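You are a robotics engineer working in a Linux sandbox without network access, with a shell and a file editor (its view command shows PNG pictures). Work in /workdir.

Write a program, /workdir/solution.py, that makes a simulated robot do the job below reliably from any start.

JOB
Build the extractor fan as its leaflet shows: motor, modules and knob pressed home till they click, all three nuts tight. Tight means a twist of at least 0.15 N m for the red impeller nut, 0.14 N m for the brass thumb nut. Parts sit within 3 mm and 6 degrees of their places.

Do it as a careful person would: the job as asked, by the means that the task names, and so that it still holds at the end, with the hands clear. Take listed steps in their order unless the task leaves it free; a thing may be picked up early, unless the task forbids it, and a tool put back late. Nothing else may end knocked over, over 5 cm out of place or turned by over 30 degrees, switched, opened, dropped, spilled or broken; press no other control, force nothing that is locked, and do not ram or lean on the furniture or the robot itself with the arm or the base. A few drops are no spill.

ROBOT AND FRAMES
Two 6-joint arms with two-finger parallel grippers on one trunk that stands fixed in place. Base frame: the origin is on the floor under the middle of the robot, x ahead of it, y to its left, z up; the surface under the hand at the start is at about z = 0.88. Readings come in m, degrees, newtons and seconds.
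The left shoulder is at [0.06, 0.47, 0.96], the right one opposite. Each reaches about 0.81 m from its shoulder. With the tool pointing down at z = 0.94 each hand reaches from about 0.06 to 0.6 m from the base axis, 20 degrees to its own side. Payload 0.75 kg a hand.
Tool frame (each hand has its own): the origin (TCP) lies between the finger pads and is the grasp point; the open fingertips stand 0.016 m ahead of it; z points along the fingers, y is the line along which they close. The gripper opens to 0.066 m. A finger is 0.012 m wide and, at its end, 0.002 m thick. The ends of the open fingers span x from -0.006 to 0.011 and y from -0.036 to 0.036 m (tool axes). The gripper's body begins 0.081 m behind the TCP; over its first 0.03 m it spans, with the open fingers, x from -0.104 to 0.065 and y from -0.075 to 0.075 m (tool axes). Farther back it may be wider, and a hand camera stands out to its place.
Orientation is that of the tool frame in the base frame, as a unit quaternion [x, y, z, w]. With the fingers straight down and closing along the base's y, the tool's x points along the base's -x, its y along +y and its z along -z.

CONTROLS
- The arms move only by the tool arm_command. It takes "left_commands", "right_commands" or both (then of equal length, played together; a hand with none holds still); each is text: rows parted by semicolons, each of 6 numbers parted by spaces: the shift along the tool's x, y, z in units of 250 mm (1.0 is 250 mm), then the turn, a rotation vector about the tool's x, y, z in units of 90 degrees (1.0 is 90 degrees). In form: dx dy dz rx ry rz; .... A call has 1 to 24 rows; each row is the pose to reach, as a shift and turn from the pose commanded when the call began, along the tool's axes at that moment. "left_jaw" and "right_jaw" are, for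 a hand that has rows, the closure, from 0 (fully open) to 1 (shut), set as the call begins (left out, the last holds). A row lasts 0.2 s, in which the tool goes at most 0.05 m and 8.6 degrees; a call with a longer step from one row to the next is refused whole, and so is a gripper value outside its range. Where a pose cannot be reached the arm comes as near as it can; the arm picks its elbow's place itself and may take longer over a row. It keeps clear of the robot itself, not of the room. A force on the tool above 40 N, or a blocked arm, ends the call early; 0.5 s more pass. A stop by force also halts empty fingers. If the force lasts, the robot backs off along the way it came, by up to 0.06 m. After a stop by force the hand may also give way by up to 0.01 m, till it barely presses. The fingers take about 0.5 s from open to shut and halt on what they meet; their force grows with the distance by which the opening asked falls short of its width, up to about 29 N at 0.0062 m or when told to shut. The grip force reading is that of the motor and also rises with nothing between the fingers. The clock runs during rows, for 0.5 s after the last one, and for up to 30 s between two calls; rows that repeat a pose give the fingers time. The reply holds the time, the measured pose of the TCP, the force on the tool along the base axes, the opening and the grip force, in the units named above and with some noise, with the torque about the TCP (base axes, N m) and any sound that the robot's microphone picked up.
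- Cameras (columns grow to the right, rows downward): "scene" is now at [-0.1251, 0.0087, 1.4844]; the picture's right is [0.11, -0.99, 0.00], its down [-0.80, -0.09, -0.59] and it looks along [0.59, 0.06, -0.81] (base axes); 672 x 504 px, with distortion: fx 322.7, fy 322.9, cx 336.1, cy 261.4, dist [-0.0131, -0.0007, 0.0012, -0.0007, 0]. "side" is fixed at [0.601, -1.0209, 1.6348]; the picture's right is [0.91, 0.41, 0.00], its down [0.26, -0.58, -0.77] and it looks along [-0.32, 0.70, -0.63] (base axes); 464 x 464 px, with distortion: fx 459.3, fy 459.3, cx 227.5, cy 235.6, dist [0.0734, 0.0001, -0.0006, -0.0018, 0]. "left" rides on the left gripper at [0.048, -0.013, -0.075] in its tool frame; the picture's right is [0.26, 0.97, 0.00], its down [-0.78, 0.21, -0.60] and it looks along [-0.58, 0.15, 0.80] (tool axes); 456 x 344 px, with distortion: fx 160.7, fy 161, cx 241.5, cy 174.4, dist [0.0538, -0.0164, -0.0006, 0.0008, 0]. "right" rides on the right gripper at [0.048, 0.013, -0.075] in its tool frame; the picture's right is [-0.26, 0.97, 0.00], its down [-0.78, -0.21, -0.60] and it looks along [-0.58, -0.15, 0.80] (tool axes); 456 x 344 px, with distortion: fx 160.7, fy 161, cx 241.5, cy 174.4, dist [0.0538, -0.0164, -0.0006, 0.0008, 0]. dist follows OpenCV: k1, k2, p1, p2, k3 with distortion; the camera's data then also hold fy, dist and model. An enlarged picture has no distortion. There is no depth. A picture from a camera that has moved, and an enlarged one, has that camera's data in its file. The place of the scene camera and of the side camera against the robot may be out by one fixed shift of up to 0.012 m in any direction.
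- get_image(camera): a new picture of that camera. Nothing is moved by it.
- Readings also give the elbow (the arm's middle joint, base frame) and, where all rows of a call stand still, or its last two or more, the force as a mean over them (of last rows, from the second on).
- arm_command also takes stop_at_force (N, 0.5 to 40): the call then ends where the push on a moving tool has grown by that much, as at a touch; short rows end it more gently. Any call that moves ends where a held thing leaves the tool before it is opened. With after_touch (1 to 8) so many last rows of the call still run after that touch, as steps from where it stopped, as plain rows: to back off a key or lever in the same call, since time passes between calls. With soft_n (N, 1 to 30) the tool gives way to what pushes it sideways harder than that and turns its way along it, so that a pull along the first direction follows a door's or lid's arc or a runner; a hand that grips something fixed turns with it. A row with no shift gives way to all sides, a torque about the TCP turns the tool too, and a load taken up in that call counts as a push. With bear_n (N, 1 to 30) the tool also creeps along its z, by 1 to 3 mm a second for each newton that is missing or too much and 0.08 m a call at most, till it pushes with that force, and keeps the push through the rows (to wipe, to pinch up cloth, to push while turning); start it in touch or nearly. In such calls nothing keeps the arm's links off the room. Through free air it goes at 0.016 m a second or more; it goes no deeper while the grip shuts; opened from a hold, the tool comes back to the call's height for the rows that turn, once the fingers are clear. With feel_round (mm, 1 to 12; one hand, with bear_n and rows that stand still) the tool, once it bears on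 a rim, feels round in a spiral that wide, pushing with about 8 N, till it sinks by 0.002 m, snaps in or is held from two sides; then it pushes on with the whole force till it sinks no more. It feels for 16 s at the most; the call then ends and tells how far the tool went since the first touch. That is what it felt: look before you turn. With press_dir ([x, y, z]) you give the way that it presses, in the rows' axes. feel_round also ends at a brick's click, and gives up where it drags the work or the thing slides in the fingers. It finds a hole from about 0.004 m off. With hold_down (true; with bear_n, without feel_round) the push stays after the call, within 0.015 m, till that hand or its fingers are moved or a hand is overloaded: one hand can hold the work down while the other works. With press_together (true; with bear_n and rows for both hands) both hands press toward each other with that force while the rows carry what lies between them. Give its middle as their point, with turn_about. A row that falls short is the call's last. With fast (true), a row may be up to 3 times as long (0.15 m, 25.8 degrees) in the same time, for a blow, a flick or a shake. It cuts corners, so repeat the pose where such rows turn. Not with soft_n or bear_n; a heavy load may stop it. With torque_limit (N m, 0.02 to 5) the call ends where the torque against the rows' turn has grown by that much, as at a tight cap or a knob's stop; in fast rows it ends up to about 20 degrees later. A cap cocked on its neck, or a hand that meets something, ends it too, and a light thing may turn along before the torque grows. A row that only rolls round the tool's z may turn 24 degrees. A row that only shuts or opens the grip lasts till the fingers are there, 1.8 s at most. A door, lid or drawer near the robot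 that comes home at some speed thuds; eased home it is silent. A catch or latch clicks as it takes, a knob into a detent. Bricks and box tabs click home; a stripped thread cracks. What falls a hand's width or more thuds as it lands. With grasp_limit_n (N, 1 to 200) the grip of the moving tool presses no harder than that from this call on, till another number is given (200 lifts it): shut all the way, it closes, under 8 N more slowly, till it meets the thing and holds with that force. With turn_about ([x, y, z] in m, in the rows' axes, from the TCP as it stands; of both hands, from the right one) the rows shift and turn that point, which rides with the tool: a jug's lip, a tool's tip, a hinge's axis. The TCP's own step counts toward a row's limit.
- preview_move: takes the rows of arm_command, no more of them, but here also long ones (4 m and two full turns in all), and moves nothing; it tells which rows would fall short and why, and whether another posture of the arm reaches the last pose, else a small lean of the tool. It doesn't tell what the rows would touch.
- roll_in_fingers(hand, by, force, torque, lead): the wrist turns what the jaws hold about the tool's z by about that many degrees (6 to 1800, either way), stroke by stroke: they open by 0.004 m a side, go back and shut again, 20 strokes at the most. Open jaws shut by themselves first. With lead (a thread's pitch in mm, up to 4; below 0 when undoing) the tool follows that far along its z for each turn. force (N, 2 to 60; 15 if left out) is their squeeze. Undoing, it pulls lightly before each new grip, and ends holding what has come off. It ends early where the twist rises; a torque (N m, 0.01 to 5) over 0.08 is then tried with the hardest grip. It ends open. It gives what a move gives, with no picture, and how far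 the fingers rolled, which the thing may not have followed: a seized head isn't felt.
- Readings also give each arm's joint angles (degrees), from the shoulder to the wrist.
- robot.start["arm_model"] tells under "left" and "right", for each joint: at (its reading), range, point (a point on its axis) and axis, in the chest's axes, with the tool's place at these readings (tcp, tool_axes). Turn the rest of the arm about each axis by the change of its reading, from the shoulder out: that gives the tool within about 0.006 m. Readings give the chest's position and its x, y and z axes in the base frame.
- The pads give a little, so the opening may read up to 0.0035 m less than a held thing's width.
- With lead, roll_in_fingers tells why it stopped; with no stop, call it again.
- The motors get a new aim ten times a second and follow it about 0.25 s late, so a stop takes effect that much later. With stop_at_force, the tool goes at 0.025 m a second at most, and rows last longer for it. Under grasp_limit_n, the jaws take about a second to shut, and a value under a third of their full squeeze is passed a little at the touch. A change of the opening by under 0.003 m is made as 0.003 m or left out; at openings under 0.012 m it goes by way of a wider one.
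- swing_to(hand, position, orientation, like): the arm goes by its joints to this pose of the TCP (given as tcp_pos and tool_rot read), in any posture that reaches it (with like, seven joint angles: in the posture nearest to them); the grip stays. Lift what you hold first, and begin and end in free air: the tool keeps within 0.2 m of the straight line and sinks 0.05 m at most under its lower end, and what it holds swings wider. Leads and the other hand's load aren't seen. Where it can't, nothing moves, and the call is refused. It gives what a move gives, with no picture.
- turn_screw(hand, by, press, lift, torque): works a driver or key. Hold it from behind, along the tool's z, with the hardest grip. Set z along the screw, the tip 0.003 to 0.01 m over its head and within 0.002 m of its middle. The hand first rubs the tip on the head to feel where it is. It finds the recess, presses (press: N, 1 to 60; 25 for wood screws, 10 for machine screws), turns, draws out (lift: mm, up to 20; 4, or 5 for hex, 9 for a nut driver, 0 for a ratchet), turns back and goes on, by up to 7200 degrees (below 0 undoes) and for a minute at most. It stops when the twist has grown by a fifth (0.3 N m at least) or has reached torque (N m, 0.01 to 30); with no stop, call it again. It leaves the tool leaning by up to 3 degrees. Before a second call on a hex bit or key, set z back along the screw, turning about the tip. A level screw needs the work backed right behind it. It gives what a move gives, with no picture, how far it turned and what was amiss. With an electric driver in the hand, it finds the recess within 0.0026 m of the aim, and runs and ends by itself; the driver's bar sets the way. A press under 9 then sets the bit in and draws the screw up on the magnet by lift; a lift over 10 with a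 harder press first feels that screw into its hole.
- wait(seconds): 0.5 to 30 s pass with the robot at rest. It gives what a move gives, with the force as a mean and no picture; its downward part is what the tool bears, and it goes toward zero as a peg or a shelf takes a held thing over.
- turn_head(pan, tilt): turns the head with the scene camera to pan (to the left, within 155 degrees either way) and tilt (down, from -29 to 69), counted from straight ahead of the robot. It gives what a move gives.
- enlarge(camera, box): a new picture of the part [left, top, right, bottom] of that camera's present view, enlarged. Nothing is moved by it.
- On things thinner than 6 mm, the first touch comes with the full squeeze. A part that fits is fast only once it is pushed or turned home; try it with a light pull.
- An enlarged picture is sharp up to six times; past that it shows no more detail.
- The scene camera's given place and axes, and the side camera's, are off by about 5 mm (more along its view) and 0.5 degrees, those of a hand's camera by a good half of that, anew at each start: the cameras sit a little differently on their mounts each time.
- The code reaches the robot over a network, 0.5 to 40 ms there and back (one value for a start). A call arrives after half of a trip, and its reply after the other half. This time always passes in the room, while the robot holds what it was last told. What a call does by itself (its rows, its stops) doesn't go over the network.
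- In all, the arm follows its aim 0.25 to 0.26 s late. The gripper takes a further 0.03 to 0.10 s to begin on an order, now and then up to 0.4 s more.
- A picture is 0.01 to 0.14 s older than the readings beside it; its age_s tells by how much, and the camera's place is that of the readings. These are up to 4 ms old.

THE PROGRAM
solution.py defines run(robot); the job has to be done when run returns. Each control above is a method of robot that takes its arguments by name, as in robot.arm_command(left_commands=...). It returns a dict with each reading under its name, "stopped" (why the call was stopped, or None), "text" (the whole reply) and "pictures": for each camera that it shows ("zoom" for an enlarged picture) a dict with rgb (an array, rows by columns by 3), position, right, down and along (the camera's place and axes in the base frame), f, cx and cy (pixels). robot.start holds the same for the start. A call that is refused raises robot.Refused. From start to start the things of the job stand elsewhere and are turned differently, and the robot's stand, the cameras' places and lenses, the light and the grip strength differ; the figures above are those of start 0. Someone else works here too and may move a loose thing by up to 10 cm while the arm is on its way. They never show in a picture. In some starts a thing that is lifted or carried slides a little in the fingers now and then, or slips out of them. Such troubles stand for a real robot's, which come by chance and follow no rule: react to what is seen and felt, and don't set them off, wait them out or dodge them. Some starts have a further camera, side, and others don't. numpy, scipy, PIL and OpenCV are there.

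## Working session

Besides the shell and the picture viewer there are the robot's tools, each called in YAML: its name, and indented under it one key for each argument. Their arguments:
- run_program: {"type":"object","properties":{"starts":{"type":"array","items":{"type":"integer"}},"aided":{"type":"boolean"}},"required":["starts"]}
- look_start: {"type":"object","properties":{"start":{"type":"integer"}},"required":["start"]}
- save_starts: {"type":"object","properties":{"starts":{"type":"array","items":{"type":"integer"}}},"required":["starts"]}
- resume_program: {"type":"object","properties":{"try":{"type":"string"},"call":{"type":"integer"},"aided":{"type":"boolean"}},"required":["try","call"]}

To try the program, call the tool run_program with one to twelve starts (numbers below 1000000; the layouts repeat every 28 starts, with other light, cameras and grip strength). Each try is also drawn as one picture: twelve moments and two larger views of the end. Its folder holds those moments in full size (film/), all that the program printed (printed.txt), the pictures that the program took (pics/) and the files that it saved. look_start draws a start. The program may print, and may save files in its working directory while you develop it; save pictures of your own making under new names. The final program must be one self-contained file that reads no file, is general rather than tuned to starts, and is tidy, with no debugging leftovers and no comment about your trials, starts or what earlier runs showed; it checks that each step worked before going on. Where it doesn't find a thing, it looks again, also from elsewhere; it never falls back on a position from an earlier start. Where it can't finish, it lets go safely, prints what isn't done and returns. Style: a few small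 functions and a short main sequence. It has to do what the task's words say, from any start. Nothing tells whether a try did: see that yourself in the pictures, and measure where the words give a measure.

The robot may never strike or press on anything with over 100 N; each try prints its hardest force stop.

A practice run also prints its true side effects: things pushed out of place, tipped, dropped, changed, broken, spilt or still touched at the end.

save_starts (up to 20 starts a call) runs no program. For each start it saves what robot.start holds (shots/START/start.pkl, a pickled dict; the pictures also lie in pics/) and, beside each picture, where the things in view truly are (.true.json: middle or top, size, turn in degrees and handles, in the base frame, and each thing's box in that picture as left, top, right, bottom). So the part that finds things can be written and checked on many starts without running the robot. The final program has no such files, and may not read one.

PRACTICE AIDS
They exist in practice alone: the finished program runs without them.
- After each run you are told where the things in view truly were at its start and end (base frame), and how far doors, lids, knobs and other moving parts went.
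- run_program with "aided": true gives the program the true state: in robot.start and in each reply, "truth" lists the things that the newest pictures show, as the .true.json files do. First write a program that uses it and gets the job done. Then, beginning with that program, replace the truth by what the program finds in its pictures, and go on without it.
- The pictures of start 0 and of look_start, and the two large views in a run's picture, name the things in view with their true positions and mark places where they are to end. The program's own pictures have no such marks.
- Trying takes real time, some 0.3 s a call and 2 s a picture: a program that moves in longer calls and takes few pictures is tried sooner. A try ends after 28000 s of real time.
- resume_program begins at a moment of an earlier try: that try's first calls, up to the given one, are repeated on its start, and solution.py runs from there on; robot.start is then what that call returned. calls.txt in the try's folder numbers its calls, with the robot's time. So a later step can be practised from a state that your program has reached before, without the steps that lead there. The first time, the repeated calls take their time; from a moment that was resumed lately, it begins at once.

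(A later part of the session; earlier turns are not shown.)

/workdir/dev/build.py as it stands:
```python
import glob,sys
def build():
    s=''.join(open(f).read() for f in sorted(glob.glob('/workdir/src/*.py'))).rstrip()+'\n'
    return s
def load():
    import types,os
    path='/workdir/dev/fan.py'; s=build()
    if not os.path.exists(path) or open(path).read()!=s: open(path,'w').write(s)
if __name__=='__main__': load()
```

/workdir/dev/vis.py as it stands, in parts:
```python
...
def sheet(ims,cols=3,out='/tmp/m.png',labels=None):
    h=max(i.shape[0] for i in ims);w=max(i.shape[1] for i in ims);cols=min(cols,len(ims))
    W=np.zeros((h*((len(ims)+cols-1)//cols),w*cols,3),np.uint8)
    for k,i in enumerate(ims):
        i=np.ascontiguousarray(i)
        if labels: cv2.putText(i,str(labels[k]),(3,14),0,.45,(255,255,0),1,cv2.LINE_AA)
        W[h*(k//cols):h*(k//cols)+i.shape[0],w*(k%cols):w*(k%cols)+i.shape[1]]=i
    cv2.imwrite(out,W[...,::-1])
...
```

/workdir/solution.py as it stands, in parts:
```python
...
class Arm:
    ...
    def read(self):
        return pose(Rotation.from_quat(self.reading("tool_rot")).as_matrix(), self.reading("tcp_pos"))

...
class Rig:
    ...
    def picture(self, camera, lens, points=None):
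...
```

View /workdir/runs/067_start178/film.png

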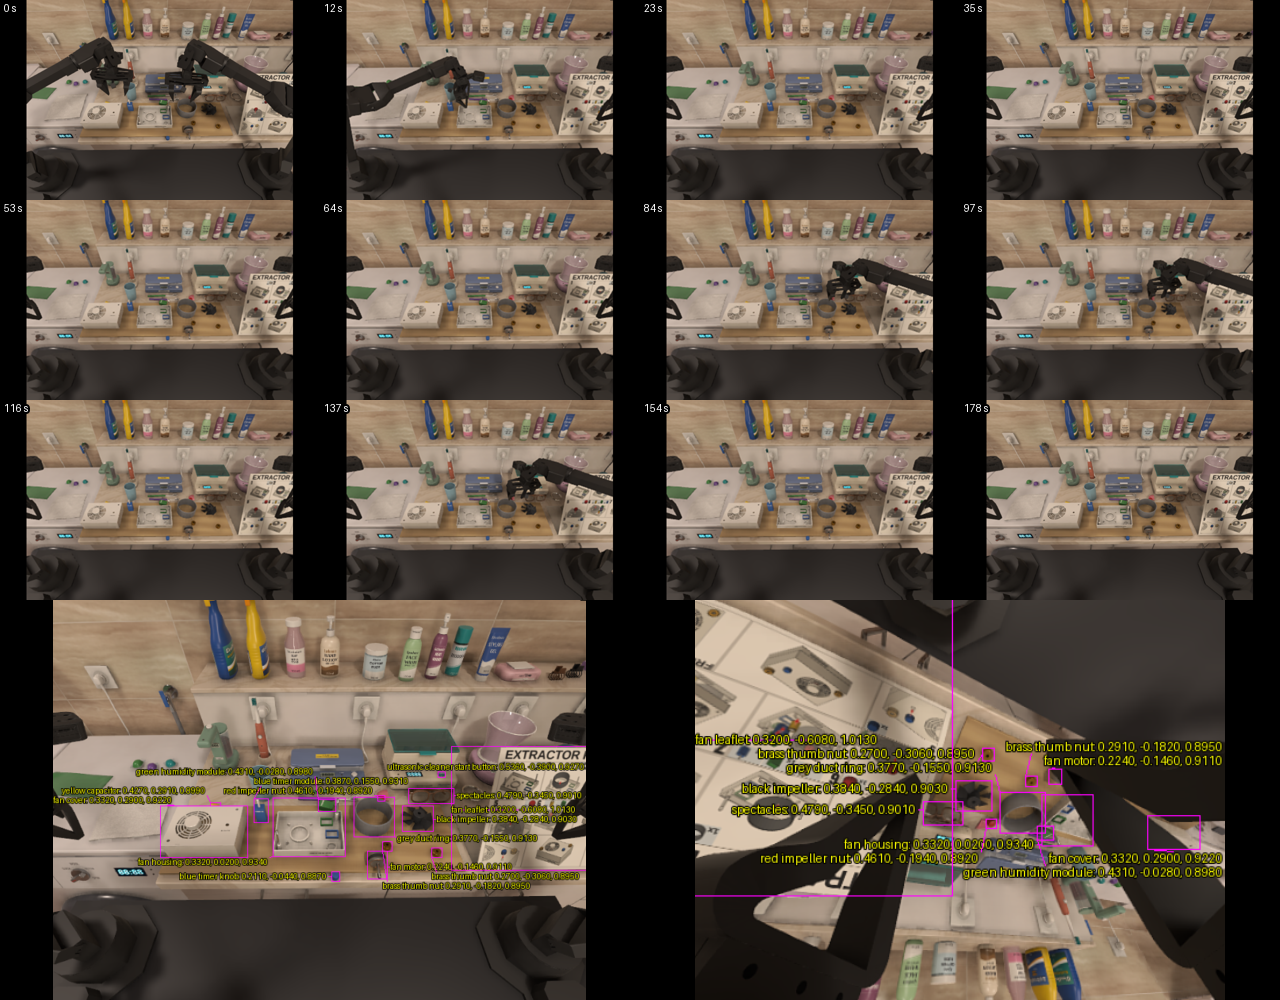

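```bash
cd /workdir && cp -r runs/067_start178 data/r178 && sed -n 41,130p runs/067_start178/calls.txt | awk '{printf "%s:%s:%s ", $1,$2,substr($4,1,4)}'; echo; cat dev/pics.py; cat dev/whole.py; cat dev/replay.py; cat src/d_view.py
```

```text
41:43.8:enla 42:45.2:enla 43:46.0:enla 44:46.8:enla 45:47.8:enla 46:48.8:enla 47:49.8:enla 48:50.0:enla 49:50.2:enla 50:50.5:enla 51:50.7:enla 52:50.9:enla 53:51.1:enla 54:51.3:enla 55:51.5:enla 56:51.7:enla 57:51.9:enla 58:52.2:enla 59:52.4:enla 60:52.6:enla 61:52.8:enla 62:53.0:enla 63:53.2:enla 64:53.4:enla 65:53.6:enla 66:53.7:enla 67:56.6:arm_ 68:56.6:enla 69:59.1:arm_ 70:60.3:arm_ 71:62.8:arm_ 72:62.8:enla 73:63.1:enla 74:63.3:enla 75:63.5:enla 76:63.7:enla 77:63.9:enla 78:64.1:enla 79:64.4:enla 80:64.5:enla 81:64.7:enla 82:64.9:enla 83:65.0:enla 84:65.0:enla 85:65.1:enla 86:65.5:enla 87:69.0:arm_ 88:69.0:enla 89:71.6:arm_ 90:72.8:arm_ 91:75.3:arm_ 92:75.3:enla 93:75.6:enla 94:75.9:enla 95:76.1:enla 96:76.2:enla 97:76.5:enla 98:76.7:enla 99:76.9:enla 100:77.1:enla 101:77.3:enla 102:77.5:enla 103:77.5:enla 104:77.5:enla 105:77.6:enla 106:78.1:enla 107:81.5:arm_ 108:81.5:enla 109:84.2:arm_ 110:85.3:arm_ 111:87.9:arm_ 112:87.9:enla 113:88.2:enla 114:88.5:enla 115:88.7:enla 116:88.9:enla 117:89.1:enla 118:89.3:enla 119:89.5:enla 120:89.8:enla 121:89.9:enla 122:90.1:enla 123:90.2:enla 124:90.2:enla 125:90.3:enla 126:90.8:enla 127:94.3:arm_ 128:94.3:enla 129:97.1:arm_ 130:98.2:arm_ 
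"pics.py RUN_START call.. : sheet of the pictures taken at (or just before) these calls; w=300 c=4 set width and columns"
import sys;exec(open('/workdir/dev/env.py').read())
import rec
os.path.exists('/tmp/m.png') and os.remove('/tmp/m.png')
ims=[];lab=[];w=330;c=3
for a in sys.argv[1:]:
    if '=' in a: exec(a);continue
    if '_' in a: d=f'/workdir/runs/{a}';sh={n:f for n,f,*_ in rec.shots(d)};continue
    n=max(k for k in sh if k<=int(a))
    im=cv2.imread(sh[n])[...,::-1];k=w/im.shape[1];ims.append(cv2.resize(np.clip(im*1.3,0,255).astype(np.uint8),None,fx=k,fy=k,interpolation=cv2.INTER_AREA));lab.append(n)
sheet(ims,c,labels=lab)
exec(open('/workdir/dev/env.py').read())
import shim
def run(robot): shim.whole(robot)
"replay.py RUN_START [upto]: replays a recorded run offline with the present code (while the calls stay the same)"
import sys;exec(open('/workdir/dev/env.py').read())
import shim
class End(BaseException): pass
def replay(run,upto,ck=None,quiet=True):
    d=glob.glob(f'/workdir/runs/{run}')[0];r=shim.Replay(d)
    class R:
        Refused=r.Refused;start=r.start;_t0=time.time()
        n=property(lambda s:r.n)
        def __getattr__(s,name):
            def call(**k):
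                if r.n>=upto: raise End
                return getattr(r,name)(**k)
            return call
    robot=R();shim.log=(lambda *a:0) if quiet else print
    if not hasattr(fan,'_traced'): shim.trace();fan._traced=1
    shim.save=lambda *a:0
    if ck:
        rig=shim.restore(robot,glob.glob(f'/workdir/runs/{ck}' if '/' in str(ck) else f'{d}/ck_{ck:04d}*')[0])
        if '/' not in str(ck): r.n=ck;rig.base=0;rig.reply=[l[3] for l in r.log[:ck+1] if 'left_tcp_pos' in l[3]][-1]
    else: rig=Rig(robot)
    try:
        if not ck: fan.persist(rig,fan.get_ready)
        for p in rig.parts:
            if not p.done: fan.persist(rig,fan.build_on,p)
    except End: pass
    return rig
if __name__=='__main__': replay(sys.argv[1],int(sys.argv[2]),int(sys.argv[3]) if sys.argv[3:] else None,False)
# ---------------------------------------------------------------- pictures and fitting

class View:
    """A picture, the pose of its camera, and the (shape, pose) pairs that may hide things in it."""

    def __init__(self, picture, camera=None, screens=()):
        axes = np.column_stack([picture["right"], picture["down"], picture["along"]])
        self.given = pose(Rotation.from_matrix(axes).as_matrix(), picture["position"])
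        self.camera = self.given if camera is None else camera
        self.screens = list(screens)
        self.f = np.array([picture["f"], picture.get("fy", picture["f"])])
        self.centre = np.array([picture["cx"], picture["cy"]]) - 0.25
        self.dist = np.asarray(picture.get("dist", np.zeros(5)), float)
        self.rgb = cv2.GaussianBlur(picture["rgb"].astype(np.float32), (0, 0), 0.7)
        self.size = np.array(self.rgb.shape[1::-1])
        self.dx = cv2.Scharr(self.rgb, -1, 1, 0) / 32
        self.dy = cv2.Scharr(self.rgb, -1, 0, 1) / 32
        self.grain = max(float(np.median(norm(self.dx, axis=2))), 0.5)
        self.tint = None
        self._fields = {}

    @property
    def eye(self):
        return self.camera[:3, 3]

    def project(self, points):
        q = (points - self.eye) @ self.camera[:3, :3]
        xy = q[..., :2] / np.maximum(q[..., 2:], 0.005)
        if self.dist.any():
            k1, k2, p1, p2, _ = self.dist
            x, y = xy[..., 0], xy[..., 1]
            r2 = np.minimum(x * x + y * y, 4.0)
            xy = xy * (1 + k1 * r2 + k2 * r2 * r2)[..., None] + np.stack(
                [2 * p1 * x * y + p2 * (r2 + 2 * x * x), p1 * (r2 + 2 * y * y) + 2 * p2 * x * y], -1)
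        return xy * self.f + self.centre

    def rays(self, pixels):
        matrix = np.array([[self.f[0], 0, self.centre[0]], [0, self.f[1], self.centre[1]], [0, 0, 1]])
        xy = cv2.undistortPoints(np.reshape(pixels, (-1, 1, 2)).astype(float), matrix, self.dist)[:, 0]
        return np.column_stack([xy, np.ones(len(xy))]) @ self.camera[:3, :3].T

    def ground(self, pixels, z):
        """Where the rays through these pixels meet the level plane at height z."""
        d = self.rays(pixels)
        return self.eye + d * (z - self.eye[2]) / np.minimum(d[:, 2:], -1e-3)

    def scale(self, point):
        """Pixels a metre at that point."""
        return self.f[0] / max((point - self.eye) @ self.camera[:3, 2], 0.02)

    def shows(self, points, others=(), grow=-0.05 * MM):
        uv = self.project(points)
        seen = ((uv > 3) & (uv < self.size - 4)).all(1)
        seen &= (points - self.eye) @ self.camera[:3, 2] > 0.01
        for shape, T, by in [(s, T, 1.5 * MM) for s, T in self.screens] + [(s, T, grow) for s, T in others]:
            if seen.any():
                back = inv(T)
                seen[seen] = ~shape.cuts(apply(back, points[seen]), apply(back, self.eye), by)
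        return seen

    def outline(self, shape, T, others=()):
        """The visible edge points of a shape and their directions, in the shape's frame."""
        rows = shape.edges_from(apply(inv(T), self.eye))
        rows = rows[self.shows(apply(T, rows[:, :3] + 0.15 * MM * rows[:, 6:]), [(shape, T), *others])]
        return rows[:, :3], rows[:, 3:6]

    def trace(self, points, along, T):
        """Pixels and normals of edge points."""
        uv = self.project(apply(T, points))
        tangent = unit(self.project(apply(T, points + 0.1 * MM * along)) - uv)
        return uv, tangent[:, ::-1] * [-1, 1]

    def tones(self, points):
        """The colours at some points, in logarithms: red over green, blue over green, brightness."""
        logs = np.log(sample(self.rgb, self.project(points)) + 8)
        return np.stack([logs[..., 0] - logs[..., 1], logs[..., 2] - logs[..., 1], logs.max(-1)], -1)

    def likeness(self, points, colour):
        """From 0 to 1, how well the colour at each point goes with that one."""
        return np.exp(-0.5 * (((self.tones(points) - self.tint - colour[0]) / colour[1]) ** 2).sum(-1))

    def field(self, blur):
        """The direction of the edges at each pixel, as cosine and sine of the doubled angle."""
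        if blur not in self._fields:
            xx, yy, xy = ((a * b).sum(2) for a, b in ((self.dx, self.dx), (self.dy, self.dy), (self.dx, self.dy)))
            power = xx + yy
            level = power + cv2.GaussianBlur(power, (0, 0), 2.0) + (2.5 * self.grain) ** 2
            field = 1.5 * np.dstack([xx - yy, 2 * xy]) / level[..., None]
            self._fields[blur] = cv2.GaussianBlur(field, (0, 0), blur) * np.sqrt(1 + blur * blur / 2)
        return self._fields[blur]

    def agreement(self, uv, normals, blur):
        """How well the picture's edges at these pixels run the way that the normals say."""
        field = sample(self.field(blur), uv)
        nx, ny = normals[..., 0], normals[..., 1]
        return field[..., 0] * (nx * nx - ny * ny) + field[..., 1] * 2 * nx * ny

    def nearest_edges(self, uv, normals, reach):
        """For each edge point, the distance along its normal to an edge in the picture, and a weight."""
        steps = np.arange(-np.ceil(reach) - 1, np.ceil(reach) + 1.1, 0.5)
        line = uv[:, None] + steps[:, None] * normals[:, None]
        side = normals[:, None, ::-1] * [-1, 1]
        dx, dy = (sum(sample(g, line + k * side) for k in (-1.2, 0, 1.2)) / 3 for g in (self.dx, self.dy))
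        nx, ny = normals[:, None, :1], normals[:, None, 1:]
        across, along = norm(dx * nx + dy * ny, axis=2), norm(dx * ny - dy * nx, axis=2)
        left, mid, right = across[:, :-2], across[:, 1:-1], across[:, 2:]
        strength = mid ** 2 / (mid ** 2 + (2.5 * self.grain) ** 2 + (0.3 * across.max(1, keepdims=True)) ** 2)
        strength *= (mid > left) & (mid >= right) & (along[:, 1:-1] < 0.6 * mid)
        best = (strength * np.exp(-(steps[1:-1] / reach) ** 2)).argmax(1)
        a, b, c, weight = (v[np.arange(len(uv)), best] for v in (left, mid, right, strength))
        return steps[1:-1][best] + np.clip(0.25 * (a - c) / np.minimum(a - 2 * b + c, -1e-6), -0.5, 0.5), weight


def sample(image, uv):
    flat = uv.reshape(-1, 2).astype(np.float32)
    grid = np.resize(flat, (len(flat) // 512 + 1, 512, 2))
    values = cv2.remap(image, grid, None, cv2.INTER_LINEAR).reshape(len(grid) * 512, -1)
    return values[:len(flat)].reshape(*uv.shape[:-1], -1)


def leeway(turn, move, axes=None):
    """The spread of a pose: degrees about and millimetres along three axes."""
    axes = np.eye(3) if axes is None else axes[:3, :3]
    spread = np.zeros((6, 6))
    spread[:3, :3], spread[3:, 3:] = axes * turn, axes * move * MM
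    return spread


def nudged(T, pivot, twist):
    return shift(twist[3:]) @ turn_about(pivot, twist[:3]) @ T


class Search:
    """Coarse matching: the outline moves over the picture as far as the spread of its pose allows."""

    def __init__(self, view, shape, T, spread, pivot, others=()):
        points, along = view.outline(shape, T, others)
        pick = np.linspace(0, len(points) - 1, min(len(points), 240)).astype(int)
        points, along = points[pick], along[pick]
        self.view = view
        self.uv, self.normals = view.trace(points, along, T)
        _, sizes, self.basis = np.linalg.svd(spread / np.repeat([[1], [MM]], 3, 0), full_matrices=False)
        self.basis = self.basis[sizes > 1e-6]
        moved = [view.project(apply(nudged(T, pivot, 0.1 * spread @ z), points)) for z in self.basis]
        self.flow = ((np.array(moved) - self.uv) * 10).astype(np.float32)

    def scores(self, z, blur):
        uv = self.uv.astype(np.float32) + np.tensordot(z.astype(np.float32), self.flow, 1)
        return self.view.agreement(uv, self.normals, blur).mean(-1) - 0.004 * (z * z).sum(-1)

    def shifts(self, keep):
        """The best shifts of the whole outline, and the width of the grid that they lie on."""
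        common = self.flow.mean(1)
        cover = common.T @ common + 0.25 * np.eye(2)
        step = max(round(np.sqrt(cover.diagonal().max()) / 5), 1)
        du, dv = (np.arange(-n, n + 1) * step for n in np.ceil(3 * np.sqrt(cover.diagonal()) / step))
        z = np.stack(np.meshgrid(du, dv), -1) @ inv(cover) @ common.T
        score = self.scores(z, 0.6 * step + 0.4)
        peaks = score == ndimage.maximum_filter(score, 3)
        return z[peaks][np.argsort(-score[peaks])[:keep]], step

    def candidates(self, keep):
        if len(self.uv) < 8:
            return []
        z, step = self.shifts(8)
        across = (self.flow * self.normals).sum(2) / np.sqrt(len(self.uv))
        ways, sizes, _ = np.linalg.svd(across, full_matrices=False)
        random = np.random.default_rng(0)
        for jitter in np.geomspace(2 * step + 2, 1.0, 6):
            steps = random.normal(size=(900, len(sizes))) * np.minimum(jitter / 2 / (sizes + 1e-6), 0.8)
            z = np.vstack([z, z[np.arange(900) % len(z)] + steps * random.random((900, 1)) * 1.6 @ ways.T])
            z = z[np.argsort(-self.scores(z, round(0.3 * jitter + 0.6, 1)))[:150]]
            apart = norm((z[:, None] - z) @ ways * sizes, axis=2) > max(0.4 * jitter, 1.2)
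            z = z[(apart | np.triu(np.ones_like(apart))).all(1)][:16]
        return z[:keep] @ self.basis


class Fit:
    """The pose near T at which a shape's edges match those of the views best."""

    def __init__(self, views, shape, T, spread, pivot=None, others=(), start=None, reach=3.0):
        pivot = apply(T, shape.corners.mean(0)) if pivot is None else pivot
        z = np.zeros(spread.shape[1]) if start is None else start.copy()
        self.score, self.count, self.information = 0.0, 0, np.eye(len(z))
        finest = max(view.f[0] for view in views)
        for r in (reach, 0.7 * reach, 0.4 * reach + 1, 0.2 * reach + 1.4, 0.1 * reach + 1.2):
            self.T = nudged(T, pivot, spread @ z)
            terms = [self._terms(view, shape, spread, pivot + (spread @ z)[3:], others, max(r * view.f[0] / finest, 1.5))
                     for view in views]
            J, gap, weight = (np.concatenate(t) for t in zip(*terms))
            if len(gap) < 8:
                return
            step = np.zeros(len(z))
            for width in (r, r / 2, r / 3):
                w = weight / (1 + ((gap - J @ step) / width) ** 2) ** 2 / max(r / 2, 1) ** 2
                self.information = J.T @ (J * w[:, None]) + np.eye(len(z))
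                step = np.linalg.solve(self.information, J.T @ (w * gap) - z)
            z += step
        self.T, self.z, self.count = nudged(T, pivot, spread @ z), z, len(gap)
        self.score = float((weight * np.exp(-((gap - J @ step) / 1.2) ** 2)).mean())

    def _terms(self, view, shape, spread, pivot, others, reach):
        points, along = view.outline(shape, self.T, others)
        if not len(points):
            return np.zeros((0, spread.shape[1])), np.zeros(0), np.zeros(0)
        uv, normals = view.trace(points, along, self.T)
        world = apply(self.T, points)
        slope = np.stack([((view.project(world + 1e-5 * e) - uv) * normals).sum(1) * 1e5 for e in (X, Y, Z)], 1)
        J = np.hstack([np.radians(np.cross(world - pivot, slope)), slope]) @ spread
        return (J, *view.nearest_edges(uv, normals, reach))


def register(views, shape, T, spread, pivot=None, others=(), keep=2):
    """Like Fit, but from farther off. The first view is searched, and any closer ones refine what it gives."""
    pivot = apply(T, shape.corners.mean(0)) if pivot is None else pivot
    starts = [*Search(views[0], shape, T, spread, pivot, others).candidates(keep)] or [None]
    best = max((Fit(views[:1], shape, T, spread, pivot, others, z) for z in starts), key=lambda fit: fit.score)
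    return Fit(views, shape, T, spread, pivot, others, best.z, 8) if views[1:] and best.count else best
```

```bash
cd /workdir && cat dev/env.py; cat dev/shim.py; cat dev/rec.py; ls runs/067_start178/pics | grep png | sed -n 50,70p | tr '\n' ' '
```

```text
import sys; sys.path.insert(0,'/workdir/dev')
import build; build.load()
from fan import *
import fan
from rec import *; from vis import *
import time
np.set_printoptions(suppress=True,precision=2,linewidth=160)
"""Development helpers: truth -> poses, logging, checkpoints."""
from fan import *
import fan, pickle, glob, os, sys, time
from rec import Rec
NAMES={'grey duct ring':'duct ring','fan motor':'motor','black impeller':'impeller','red impeller nut':'red nut','green humidity module':'humidity module','yellow capacitor':'capacitor','blue timer module':'timer module','fan cover':'cover','brass thumb nut':'brass nut','blue timer knob':'knob','fan housing':'housing'}
_log=None
def log(*a):
    global _log
    if _log is None: _log=open('log.txt','a')
    print(*a,file=_log,flush=True)
def from_truth(rig,tr=None):
    tr=tr or rig.robot.start['truth']
    free=[rig.housing,*rig.parts]
    for t in tr:
        if t['name']=='fan parts board': rig.board=shift([*t['centre'][:2],BOARD])
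        p=next((p for p in free if p.name==NAMES.get(t['name'])),None)
        if p:
            free.remove(p);R=rot(Z*t['yaw'])@rot(X*t['tilt']*(t['tilt']>60));p.T=pose(R,t['centre']-R@p.middle)
    rig.housing.T[2,3]=BOARD
def save(rig,tag=''):
    r=rig.robot;rig.robot=None
    pickle.dump(rig,open(f'ck_{r.n+getattr(rig,"base",0):04d}{tag}.pkl','wb'));rig.robot=r
def restore(robot,path):
    rig=pickle.load(open(path,'rb'));rig.robot=robot;rig.reply=robot.start;rig.base=int(os.path.basename(path)[3:7]);rig.__dict__.setdefault('clicks',0);rig.__dict__.setdefault('mishaps',[]);rig.__dict__.setdefault('leaflet',rig.board@shift(-0.405*Y))
    h,ps=(closed_housing if rig.parts[7].mounted else open_housing)(),fan_parts()
    for old,new in zip([rig.housing,*rig.parts],[h,*ps]):
        old.__dict__.update({k:v for k,v in new.__dict__.items() if k not in('T','mounted','votes','done')});old.__dict__.setdefault('votes',0)
    return rig
def mm(v): return np.round(np.asarray(v)*1e3,1)
def off(A,B):
    "B relative to A: mm, deg"
    D=inv(A)@B;return '%s mm %s deg'%(mm(D[:3,3]),rotvec(D).round(1))
_vinit=View.__init__
def _init(s,picture,*a,**k): _vinit(s,picture,*a,**k);s.src=picture
def _get(s): return {k:v for k,v in s.__dict__.items() if k not in('rgb','dx','dy','_fields')}
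def _set(s,d): _vinit(s,d['src']);s.__dict__.update(d)
View.__init__,View.__getstate__,View.__setstate__=_init,_get,_set
class Replay:
    class Refused(Exception): pass
    def __init__(s,run):
        import rec
        s.d,s.log=rec.load(run);s.n=0;s.pics={n:f for n,f,*_ in rec.shots(run)}
        s.start=dict(s.log[0][3]);s.start['pictures']={c:rec.picture(f'{s.d}/pics/000_{c}.png') for c in s.start['pictures']} if os.path.exists(s.d+'/pics/000_scene.png') else {}
    def __getattr__(s,name):
        import rec
        def call(**kw):
            s.n+=1;n,nm,k,r,t=s.log[s.n];assert nm==name,(s.n,nm,name)
            r=dict(r)
            if r.get('pictures'): r['pictures']={c:rec.picture(s.pics[n]) for c in r['pictures']}
            return r
        return call
FITS=[]
def keep_fits(store=None):
    "records every register() call"
    plain=fan.register
    def register(views,shape,T,spread,pivot=None,others=(),**k):
        args=pickle.dumps((views,shape,T,spread,pivot,list(others),k));F=plain(views,shape,T,spread,pivot,others,**k)
        FITS.append((args,F.T,F.score))
        if store: pickle.dump((args,F.T,F.score),open(store%len(FITS),'wb'))
        return F
    fan.register=register
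def trace(pictures=False):
    "logs the main steps"
    class Last: fit=None;colour=0;merits=[]
    def keep(name,put):
        f=getattr(fan,name)
        def g(*a,**k):
            r=f(*a,**k);put(r);return r
        setattr(fan,name,g)
    keep('register',lambda r:setattr(Last,'fit',r));keep('colour_match',lambda r:setattr(Last,'colour',r));keep('merit',Last.merits.append)
    keep('look_from_above',lambda r:Last.merits.clear())
    tw=[];rl=fan.roll
    def roll(arm,deg,*a,**k):
        r=rl(arm,deg,*a,**k)
        tw.append(arm.reading('moment')[2]) if deg==8 else tw.clear()
        return r
    fan.roll=roll
    def wrap_(name,after):
        f=getattr(fan,name)
        def g(*a,**k):
            rig=getattr(a[0],'rig',a[0]);pre='%s'
            try: r=f(*a,**k)
            except Trouble as e:
                if not getattr(e,'logged',0): log('#%d %.0f'%(num(rig),rig.reply['clock']),'TROUBLE',name,e,'%.2f'%Last.fit.score if Last.fit else '')
                e.logged=1;raise
            t=after(r,*a,**k)
            if t is not None: log('#%d %.0f'%(num(rig),rig.reply['clock']),name,t)
            return r
        setattr(fan,name,g);globals()[name]=g
    wrap_('look_at',lambda r,arm,part:'%s %s %.2f c%.2f n=%d at %s up %s'%(arm.side[0],part.name,Last.fit.score,Last.colour,Last.fit.count,mm(part.centre),part.T[:3,2].round(2)))
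    def lih(r,arm):
        N=inv(arm.grip.nominal);return '%.2f n=%d gap %.1f %s'%(Last.fit.score,Last.fit.count,arm.gap*1e3,off(N,arm.held.aligned(arm.load,N)))
    wrap_('look_in_hand',lih)
    at=Grip.at
    def at2(s,T):
        g=at(s,T);g.nominal=getattr(s,'nominal',s.T);return g
    Grip.at=at2
    wrap_('height_above',lambda r,arm,tool:'%s'%mm((arm.T@arm.load-tool@arm.load)[:3,3]))
    wrap_('dip_in',lambda r,arm,tool,k:'%s'%mm((r-tool)[:2,3]))
    wrap_('plan',lambda r,rig,part,*a:r and '%s: %s lean %d h %.0f q %s stop %s'%(part.name,r[0].side,r[1].lean,r[1].point[2]*1e3,r[0].chain.joints(r[2]).round(),r[3] is not None and mm(r[3][:3,3])))
    wrap_('plan_slide',lambda r,rig,part:r and '%s: %s lean %d %s'%(part.name,r[0].side,r[1].lean,off(rig.housing.T,r[2])))
    wrap_('plan_aside',lambda r,rig,part:r and '%s: %s'%(part.name,r[1].name))
    wrap_('plan_move',lambda r,rig,part,*a:r and '%s: %s lean %d to %s up %s'%(part.name,r[0].side,r[2].lean,mm(r[4][:3,3]),r[4][:3,2].round(1)))
    wrap_('slide',lambda r,arm,grip,goal:off(goal,arm.rig.housing.T))
    wrap_('take_hold',lambda r,arm,part,*a:'gap %.1f'%(arm.gap*1e3))
    wrap_('place_seen',lambda r,arm:'%.2f %s'%(Last.fit.score,off(r,arm.held.aligned(arm.T@arm.load,r))))
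    wrap_('enter',lambda r,arm,*a:'')
    wrap_('insert',lambda r,arm:'clicks %d'%arm.rig.clicks)
    wrap_('press',lambda r,arm,f,*a:'%d %s at %s F %s clicks %d'%(f,a,mm(arm.T[:3,3]),arm.reading('wrist_force').round(),arm.rig.clicks))
    wrap_('regrip',lambda r,arm,nut:'x %.1f '%((inv(arm.T)@nut.T)[0,3]*1e3)+'h %.1f sc %.2f gap %.1f clicks %d %s'%(r*1e3,Last.fit.score,arm.gap*1e3,arm.rig.clicks,truth_of(arm.rig,nut.name+',housing')))
    wrap_('look_at_nut',lambda r,arm,nut:'q5 %.0f at %s tx %s h %.1f %.2f'%(arm.q[5],mm(nut.T[:2,3]),arm.T[:2,0].round(2),r*1e3,Last.fit.score))
    wrap_('tighten',lambda r,arm,nut:'%s %s'%(r,np.array(tw)))
    def pt(rig,part):
        if part.T is None: return part.name+' none'
        ts=[t for t in rig.truth if NAMES.get(t['name'])==part.name];t=min(ts,key=lambda t:norm(t['centre']-part.centre)) if ts else None
        return '%s %s up %s v%.1f'%(part.name,mm(part.centre).astype(int),part.T[:3,2].round(2),part.votes)+(' err %s t%d'%(mm(part.centre-t['centre']).round().astype(int),t['tilt']) if t else '')
    wrap_('locate',lambda r,rig,look,views,part:'%s %s'%(r,pt(rig,part)))
    wrap_('recognise',lambda r,rig,view,part,p:log('   rec %s %.2f'%(part.name,r[0])))
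    wrap_('inspect',lambda r,rig,part:'%s m%d %s'%(pt(rig,part),part.mounted,np.round([Last.merits[0],max(Last.merits[1:],default=0)],2)))
    wrap_('has_moved',lambda r,rig,part:part.name if r else None)
    wrap_('look_from_above',lambda r,rig,t,p,*a:'%s at %s q %s'%(r.side,mm(p.mean(0)).astype(int),r.q.round()))
    wrap_('let_go',lambda r,arm:None)
    def ck(r,rig,*a): save(rig);return 'DONE '+(a[0].name if a else '')+' real %.0f cpu %.0f'%(time.time()-rig.robot._t0,time.process_time())
    wrap_('get_ready',ck);wrap_('build_on',ck)
    for n in 'reseat mount survey set_down travel look_at_housing screw start_thread press_on_top'.split(): wrap_(n,lambda r,*a,**k:None)
    old=Rig.sight_housing
    def sh(s,views,arm=None,**k):
        H=s.housing.T;T=old(s,views,arm,**k)
        log('   housing',arm and arm.side,T is not None and '%.2f n=%d %s'%(Last.fit.score,Last.fit.count,off(H,T)));return T
    Rig.sight_housing=sh
    st=Arm.settle
    def settle(s,T,*a,**k):
        n=s.rig.robot.n;m=mm((s.T-T)[:3,3]);r=st(s,T,*a,**k);log('   settle',mm((s.T-T)[:3,3]),'in',s.rig.robot.n-n);return r
    Arm.settle=settle
    call=Rig.call
    def rc(s,name,**k):
        r=call(s,name,**k);s.truth=r.get('truth') or getattr(s,'truth',[]);t=[l[:110] for l in r['text'].splitlines() if l.startswith(('heard','stopped')) or 'out of reach' in l]
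        if t: log('#%d'%num(s),'  >',t)
        return r
    Rig.call=rc
def num(rig): return rig.robot.n+getattr(rig,'base',0)
def orient(rig,part):
    "lying or tilted parts: pose from a scene zoom near the true place"
    c=part.centre;v=rig.view(c+np.array([[1,1,1],[-1,-1,-1],[1,-1,0],[-1,1,0]])*part.radius*1.3)
    hyp=[rot(Z*a)@rot(X*t) for a in range(0,360,20) for t in((90,) if part.lying else(0,35))]
    F=max((register([v],part.shape,pose(R,c-R@part.middle),leeway(8,np.array([4,4,1.5])),others=rig.others(part),keep=1) for R in hyp),key=lambda f:f.score)
    part.T=F.T;check_ends(v,part,rig.others(part));log('orient',part.name,'%.2f'%F.score,part.T[:3,2].round(2),'votes %.2f'%part.votes)
def begin(robot):
    robot=Rec(robot);rig=Rig(robot);from_truth(rig);trace()
    for a in rig.arms: park(a)
    tr=robot.get_image(camera='scene')['truth']
    tr=tr+[t for t in robot.start['truth'] if 'centre' in t and not any(norm(np.subtract(t['centre'],u['centre']))<.004 for u in tr if 'centre' in u)]
    from_truth(rig,tr)
    rig.doubt_housing(2,10);rig.sight_housing([rig.view(rig.housing.corners)])
    for a in rig.arms: calibrate(a);park(a)
    for t in tr:
        for p in rig.parts:
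            if p.T is not None and t['name'] in NAMES and norm(p.centre-t['centre'])<1e-3 and t['tilt']>15:
                p.lying=t['tilt']>60;orient(rig,p)
    save(rig);return rig
def note(rig,tag=''):
    r=rig.reply;log('  >',tag,'#%d'%(rig.robot.n+getattr(rig,'base',0)),[l for l in r['text'].splitlines() if not l.startswith(('left_','right_','chest','head','clock','left joints','right joints','stops so far'))])
def truth_of(rig,name):
    r=rig.reply;return ' '.join('%s%s y%d t%d'%(n[:5],mm(t['centre']).astype(int),t['yaw'],t['tilt']) for n in name.split(',') for t in r.get('truth',[]) if NAMES.get(t['name'])==n)
def run_views(run,ck):
    "{call: placed View} for the hand pictures of a run, with the calibration of a checkpoint"
    import rec
    rig=pickle.load(open(glob.glob(f'/workdir/runs/{ck}')[0],'rb'));out={}
    for n,f,last,r,kw in rec.shots(glob.glob(f'/workdir/runs/{run}*')[0]):
        if kw['camera'] in('left','right'):
            def make(f=f,last=last,kw=kw):
                arm=rig.arms[kw['camera']=='right'];v=View(rec.picture(f),screens=[(finger_shape(last[arm.side+'_finger_gap']),np.eye(4))])
                v.q=arm.chain.joints(v.given@inv(arm.given_mount));return arm.placed(v)
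            out[n]=make
    return rig,out

def whole(robot,ck=None,tries=4):
    "the whole job with logs; from a checkpoint if one is given"
    fan.persist.__kwdefaults__["tries"]=tries
    robot=Rec(robot);trace();fan.print=lambda *a:(log('PRINT',*a),0 if 'again' in str(a[0]) else print(*a))
    if ck:
        rig=restore(robot,glob.glob('/workdir/runs/'+ck)[0]);fan.Rig=lambda r:(setattr(fan,'Rig',Rig),rig)[1];fan.get_ready=lambda rig:None
        b=fan.build_on;fan.build_on=lambda rig,part:part.done or b(rig,part)
    try: fan.run(robot)
    except Exception:
        import traceback;log(traceback.format_exc());print('CRASH',traceback.format_exc()[-150:])
"""Development recorder: logs each call and reply (no pixels) to log.pkl."""
import pickle, time, sys, os, json, glob
import numpy as np
class Rec:
    def __init__(s, robot):
        s._r=robot; s.start=robot.start; s.Refused=robot.Refused; s.n=0; s._f=open('log.pkl','wb'); s._t0=time.time()
        s._dump('start',{},robot.start)
    def _dump(s,name,kw,r):
        q={k:v for k,v in r.items() if k!='pictures'}
        q['pictures']={c:{k:v for k,v in p.items() if k!='rgb'} for c,p in r.get('pictures',{}).items()}
        pickle.dump((s.n,name,kw,q,time.time()-s._t0),s._f); s._f.flush()
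    def __getattr__(s,name):
        def call(**kw):
            s.n+=1
            try: r=getattr(s._r,name)(**kw)
            except s.Refused as e:
                s._dump(name,kw,{'refused':str(e)}); raise
            s._dump(name,kw,r); return r
        return call
def load(run):
    d=glob.glob(f'/workdir/runs/{run:03d}_*')[0] if isinstance(run,int) else run
    out=[]
    with open(d+'/log.pkl','rb') as f:
        while True:
            try: out.append(pickle.load(f))
            except EOFError: break
    return d,out
def picture(path):
    from PIL import Image
    p=json.load(open(path[:-4]+'.json'))
    p={k:(np.array(v) if isinstance(v,list) else v) for k,v in p.items()}
    p['rgb']=np.array(Image.open(path).convert('RGB'))
    return p
def shots(run):
    """[(call, file, last readings, reply)] of all pictures a run took."""
    d,log=load(run)
    files=sorted((f for f in glob.glob(d+'/pics/*.png') if int(os.path.basename(f).split('_')[0])>0),key=lambda f:int(os.path.basename(f).split('_')[0]))
    calls=[];last=None
    for n,name,kw,r,t in log:
        if 'clock' in r: last=r
        if n>0 and r.get('pictures'): calls.append((n,last,r,kw))
    files=files[len(files)-len(calls):]
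    return [(n,f,last,r,kw) for (n,last,r,kw),f in zip(calls,files)]
066_zoom.png 067_zoom.png 068_zoom.png 069_zoom.png 070_zoom.png 072_zoom.png 073_zoom.png 074_zoom.png 075_zoom.png 077_zoom.png 082_zoom.png 083_zoom.png 084_zoom.png 085_zoom.png 086_zoom.png 087_zoom.png 088_zoom.png 090_zoom.png 091_zoom.png 092_zoom.png 093_zoom.png 
```

```bash
cd /workdir && cp dev/whole.py solution.py && python - <<'EOF'
exec(open('/workdir/dev/env.py').read())
fs=sorted(glob.glob('/workdir/data/r178/pics/0[67]*_zoom.png'))
ims=[];lab=[]
for f in fs:
    p=picture(f)
    im=p['rgb'];k=250/im.shape[1];ims.append(cv2.resize(im,None,fx=k,fy=k,interpolation=cv2.INTER_AREA));lab.append(os.path.basename(f)[:3])
sheet(ims,5,labels=lab)
EOF
```

```text
(no output)
```

View /tmp/m.png

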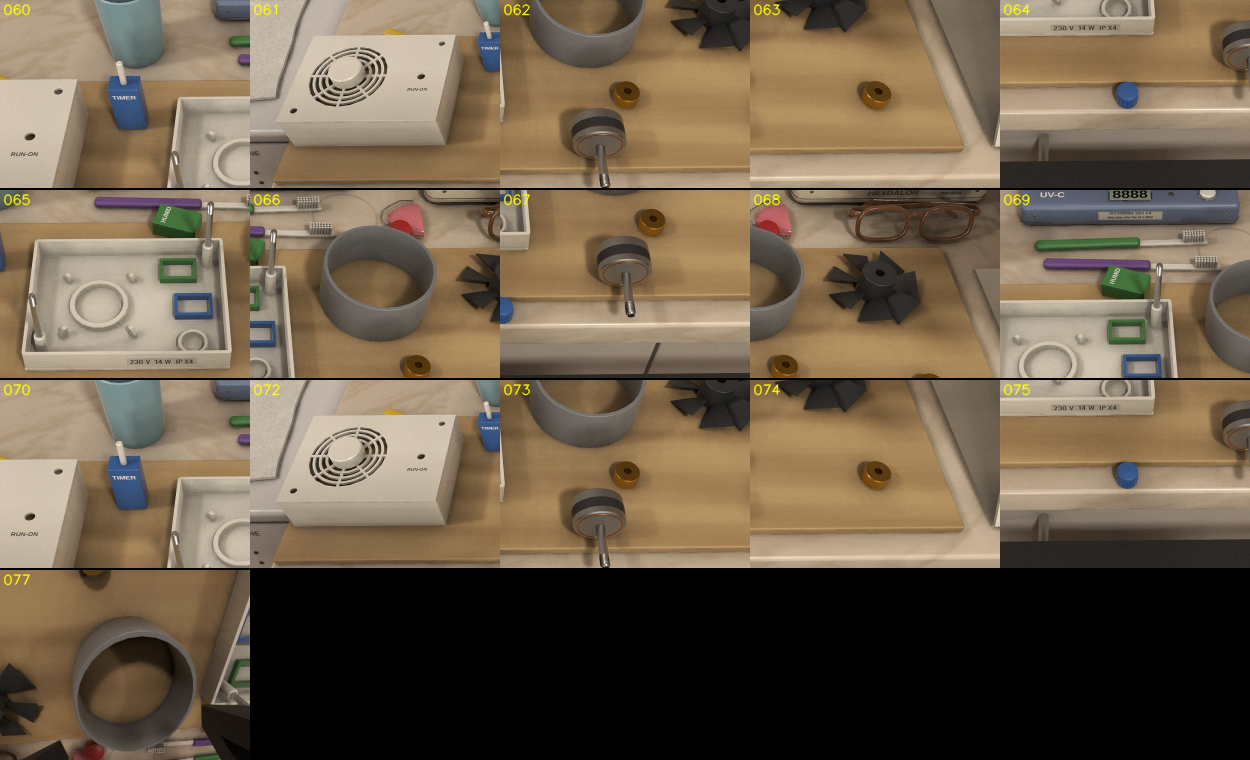

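run_program:
  starts: [178]

```text
start 178: the program ran to its end; ended at 1343 s after 1017 calls; force stops 0; side effects: none; picture: runs/068_start178/film.png
truly, at the start (base frame, m): fan housing middle [0.332, 0.02, 0.934], turned -90.0 degrees; grey duct ring middle [0.377, -0.155, 0.913], turned -90.0 degrees; black impeller middle [0.384, -0.284, 0.903], turned -90.0 degrees; fan cover middle [0.332, 0.29, 0.922], turned -90.0 degrees; fan motor middle [0.224, -0.146, 0.911], turned 178.0 degrees; red impeller nut middle [0.461, -0.194, 0.892], turned -17.0 degrees; blue timer module middle [0.387, 0.155, 0.931], turned -90.0 degrees; green humidity module middle [0.431, -0.028, 0.898], turned 161.0 degrees; yellow capacitor middle [0.427, 0.291, 0.899], turned -78.0 degrees; brass thumb nut middle [0.27, -0.306, 0.895], turned 89.0 degrees; brass thumb nut middle [0.291, -0.182, 0.895], turned 11.0 degrees; blue timer knob middle [0.211, -0.044, 0.887], turned -179.0 degrees; fan parts board middle [0.332, 0.01, 0.884], turned -90.0 degrees; tooth mug middle [0.494, 0.165, 0.928], turned 0.0 degrees; toothbrush middle [0.471, -0.035, 0.888], turned -92.0 degrees; electric toothbrush button middle [0.622, 0.175, 1.007], slid to -0.0 (shut 0.0, open 0.003)
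truly, at the end (base frame, m): fan housing middle [0.332, -0.126, 0.934], turned -92.0 degrees; grey duct ring middle [0.333, -0.098, 0.917], turned -32.0 degrees; black impeller middle [0.332, -0.099, 0.931], turned -18.0 degrees; fan cover middle [0.332, -0.126, 0.948], turned -92.0 degrees; fan motor middle [0.333, -0.099, 0.924], turned -161.0 degrees; red impeller nut middle [0.333, -0.099, 0.953], turned -112.0 degrees; blue timer module middle [0.327, -0.186, 0.935], turned 88.0 degrees; green humidity module middle [0.37, -0.174, 0.915], turned 87.0 degrees; yellow capacitor middle [0.286, -0.184, 0.915], turned -164.0 degrees; brass thumb nut middle [0.285, -0.049, 0.974], turned 99.0 degrees; brass thumb nut middle [0.379, -0.203, 0.974], turned 1.0 degrees; blue timer knob middle [0.327, -0.186, 0.976], turned -132.0 degrees; fan leaflet middle [0.32, -0.608, 1.013], turned -90.0 degrees; spectacles middle [0.479, -0.345, 0.901], turned -90.0 degrees; ultrasonic cleaner start button middle [0.536, -0.39, 0.927], slid to -0.0 (shut 0.0, open 0.003)
truly, parts that move: electric toothbrush button slides from 0 (shut) to 3 (open) mm: -0 at the start, -0 to -0 on the way, -0 at the end; ultrasonic cleaner start button slides from 0 (shut) to 3 (open) mm: -0 at the start, -0 to -0 on the way, -0 at the end; counter top left drawer slides from 0 (shut) to 391 (open) mm: 0 at the start, 0 to 0 on the way, 0 at the end; ultraviolet steriliser start button slides from 0 (shut) to 3 (open) mm: -0 at the start, -0 to -0 on the way, -0 at the end; sensor soap dispenser power button slides from 0 (shut) to 3 (open) mm: -0 at the start, -0 to -0 on the way, -0 at the end; washing machine start button slides from 0 (shut) to 3 (open) mm: -0 at the start, -0 to -0 on the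 way, -0 at the end
The fan is built.
```

```bash
cd /workdir && cp data/solution_067.py solution.py; sed -n 1,75p runs/068_start178/log.txt | cut -c1-170; cat runs/068_start178/printed.txt; grep -c TROUBLE runs/068_start178/log.txt; grep "inspect\|TROUBLE" runs/068_start178/log.txt | cut -c1-170
```

```text
   rec housing 0.58
#7 5 locate True housing [326  14 934] up [0. 0. 1.] v0.0
   housing None 0.73 n=1430 [-0.7 -5.8  0. ] mm [ 0. -0. -0.] deg
   housing left 0.67 n=1340 [-7.5  6.   0.9] mm [-0.  -0.   0.3] deg
   housing left 0.68 n=1422 [ 1.  -0.7  0.3] mm [ 0.1 -0.   0.1] deg
   housing left 0.65 n=1376 [ 0.7 -0.6 -0.1] mm [-0.1 -0.   0.1] deg
   housing left 0.65 n=1382 [ 0.   0.2 -0.1] mm [0. 0. 0.] deg
   housing right 0.70 n=1292 [-3.   3.8  0.3] mm [ 0.  -0.   0.6] deg
   housing right 0.68 n=1443 [-0.4 -0.9 -0.7] mm [-0.  -0.1  0. ] deg
   housing right 0.68 n=1443 [ 0.3 -0.7 -0.5] mm [-0.  -0.1 -0.1] deg
   housing right 0.67 n=1414 [0.1 0.9 0. ] mm [ 0.1  0.  -0. ] deg
   housing None 0.73 n=1430 [ 0.2 -0.2  0. ] mm [ 0.  0. -0.] deg
   rec cover 0.61
#36 35 locate True cover [328 295 921] up [-0. -0.  1.] v0.0
   rec duct ring 0.57
#37 35 locate True duct ring [ 374 -149  912] up [-0.  0.  1.] v0.0
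   rec impeller 0.42
#38 35 locate True impeller [ 379 -279  903] up [-0.01  0.01  1.  ] v0.0
   rec timer module 0.60
#39 35 locate True timer module [383 160 930] up [-0.01 -0.01  1.  ] v0.0
   rec motor 0.49
#40 35 locate True motor [ 219 -141  910] up [-1.    0.02 -0.  ] v0.0
   rec humidity module 0.48
#41 35 locate True humidity module [426 -22 899] up [ 0.36  0.93 -0.05] v1.0
   rec capacitor 0.52
#42 35 locate True capacitor [422 296 899] up [ 0.46  0.89 -0.05] v0.0
   rec red nut 0.60
#43 35 locate True red nut [ 456 -187  892] up [ 0.85 -0.51 -0.12] v0.0
   rec brass nut 0.65
#44 35 locate True brass nut [ 288 -176  895] up [-0.01  0.01  1.  ] v0.0
   rec brass nut 0.64
#45 35 locate True brass nut [ 267 -301  895] up [0.01 0.03 1.  ] v0.0
   rec knob 0.60
#46 35 locate True knob [207 -39 887] up [-0. -0.  1.] v0.9
#46 35 get_ready DONE  real 67 cpu 21
   housing None 0.73 n=1430 [ 0. -0. -0.] mm [ 0. -0. -0.] deg
   housing None 0.73 n=1430 [ 0.  0. -0.] mm [ 0.  0. -0.] deg
#67 56 look_from_above right at [ 373 -150  911] q [ 46.   1.  96.  -0.  69. -30.]
   rec duct ring 0.49
#68 56 inspect duct ring [ 375 -148  915] up [-0.01 -0.    1.  ] v0.0 m0 [0.49 0.49]
#68 56 plan duct ring: right lean -12 h 37 q [53. 14. 96. -2. 58.  9.] stop False
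#68 56 plan duct ring: right lean -12 h 37 q [53. 14. 96. -2. 58.  9.] stop False
#70 59 look_at r duct ring 0.68 c0.22 n=256 at [ 375.6 -149.   914.6] up [-0.01  0.    1.  ]
   settle [-0.2  1.8  0.3] in 1
#72 61 look_at r duct ring 0.67 c0.16 n=241 at [ 375.4 -149.3  914.6] up [-0.  0.  1.]
   settle [-0.3 -0.7 -0.9] in 3
#76 67 take_hold gap 1.4
#79 69 look_in_hand 0.68 n=178 gap 1.4 [0.7 0.2 0.8] mm [-0. -0.  0.] deg
#81 72 look_in_hand 0.63 n=178 gap 1.4 [0.7 0.1 0.7] mm [-0.1 -0.1 -0. ] deg
   housing right 0.71 n=703 [-0.4  0.5  0.1] mm [ 0.  -0.1 -0. ] deg
#82 72 place_seen 0.71 [ 3.5  0.4 27.4] mm [ 0.1 -0.7 -0. ] deg
   settle [ 0.4  0.4 -1.4] in 1
#84 75 look_in_hand 0.58 n=178 gap 1.4 [0.7 0.1 0.7] mm [-0.1 -0.1 -0. ] deg
   housing right 0.64 n=627 [ 0.3  0.3 -0.1] mm [-0.  -0.1  0. ] deg
#85 75 place_seen 0.64 [-0.6  0.4 23.9] mm [ 0.2 -0.1  0. ] deg
   settle [-0.6  0.3 -1.7] in 1
#87 78 height_above [-0.1  1.3 11.9]
#88 79 height_above [0.5 1.  7.4]
#88 79 enter 
#93 86 insert clicks 0
#94 88 look_from_above right at [330  52 915] q [ 63.  31.  50.   1.  84. -30.]
   housing right 0.63 n=784 [-0.9 -0.3  0.3] mm [0.  0.1 0.2] deg
   rec duct ring 0.55
#96 88 inspect duct ring [329  54 916] up [-0.01 -0.    1.  ] v0.0 m1 [0.55 0.55]
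#96 88 build_on DONE duct ring real 129 cpu 29
   housing None 0.72 n=1275 [0.7 0.4 0.1] mm [-0.   0.  -0.2] deg
#108 97 look_from_above right at [ 233 -141  910] q [ 46.  -4. 107.  20.  73.   9.]
   rec motor 0.31
#109 97 inspect motor [ 221 -147  911] up [-1.    0.03 -0.  ] v0.0 m0 [0.35 0.31]
#109 97 plan motor: right lean -54 h 15 q [ 81.   5. 121. -44.  58. -72.] stop [244.5 162.5 888.6]
#109 97 plan motor: right lean -54 h 15 q [ 81.   5. 121. -44.  58. -72.] stop [244.5 162.5 888.6]
#111 107 look_at r motor 0.65 c0.21 n=509 at [ 220.3 -149.8  910.2] up [-1.    0.03 -0.01]
   settle [0.1 1.2 0.5] in 1
#113 109 look_at r motor 0.64 c0.26 n=504 at [ 220.4 -150.1  910.3] up [-1.    0.03 -0.01]
   settle [-0.9  0.7  1. ] in 1
The fan is built.
2
#68 56 inspect duct ring [ 375 -148  915] up [-0.01 -0.    1.  ] v0.0 m0 [0.49 0.49]
#96 88 inspect duct ring [329  54 916] up [-0.01 -0.    1.  ] v0.0 m1 [0.55 0.55]
#109 97 inspect motor [ 221 -147  911] up [-1.    0.03 -0.  ] v0.0 m0 [0.35 0.31]
#130 134 TROUBLE look_at the motor is not where it was 0.13
#149 147 inspect motor [305 171 920] up [-0. -0.  1.] v0.0 m0 [0.5 0.5]
#189 192 inspect impeller [ 380 -278  906] up [-0.02  0.    1.  ] v0.0 m0 [0.55 0.55]
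#234 256 inspect impeller [328  53 932] up [-0.01  0.01  1.  ] v0.0 m1 [0.51 0.51]
#245 265 inspect red nut [ 461 -188  892] up [-0.32  0.26  0.91] v0.8 m0 [0.28 0.56]
#428 539 inspect humidity module [429 -23 900] up [0.33 0.94 0.04] v2.4 m0 [0.51 0.5 ]
#477 618 inspect capacitor [424 295 898] up [0.43 0.9  0.01] v0.4 m0 [0.52 0.51]
#542 717 TROUBLE look_at_housing the housing is not where it was 0.40
#555 730 inspect timer module [383 160 930] up [-0.01  0.    1.  ] v0.0 m0 [0.55 0.55]
#586 771 inspect cover [328 294 921] up [-0. -0.  1.] v0.0 m0 [0.68 0.68]
#613 804 inspect cover [330  27 948] up [ 0. -0.  1.] v0.0 m1 [0.63 0.63]
#620 813 inspect brass nut [ 290 -176  897] up [-0.01 -0.01  1.  ] v0.0 m0 [0.52 0.46]
#813 1070 inspect brass nut [ 269 -300  898] up [-0.01 -0.    1.  ] v0.0 m0 [0.63 0.67]
#994 1315 inspect knob [208 -40 886] up [-0.01  0.01  1.  ] v1.7 m0 [0.64 0.6 ]
```

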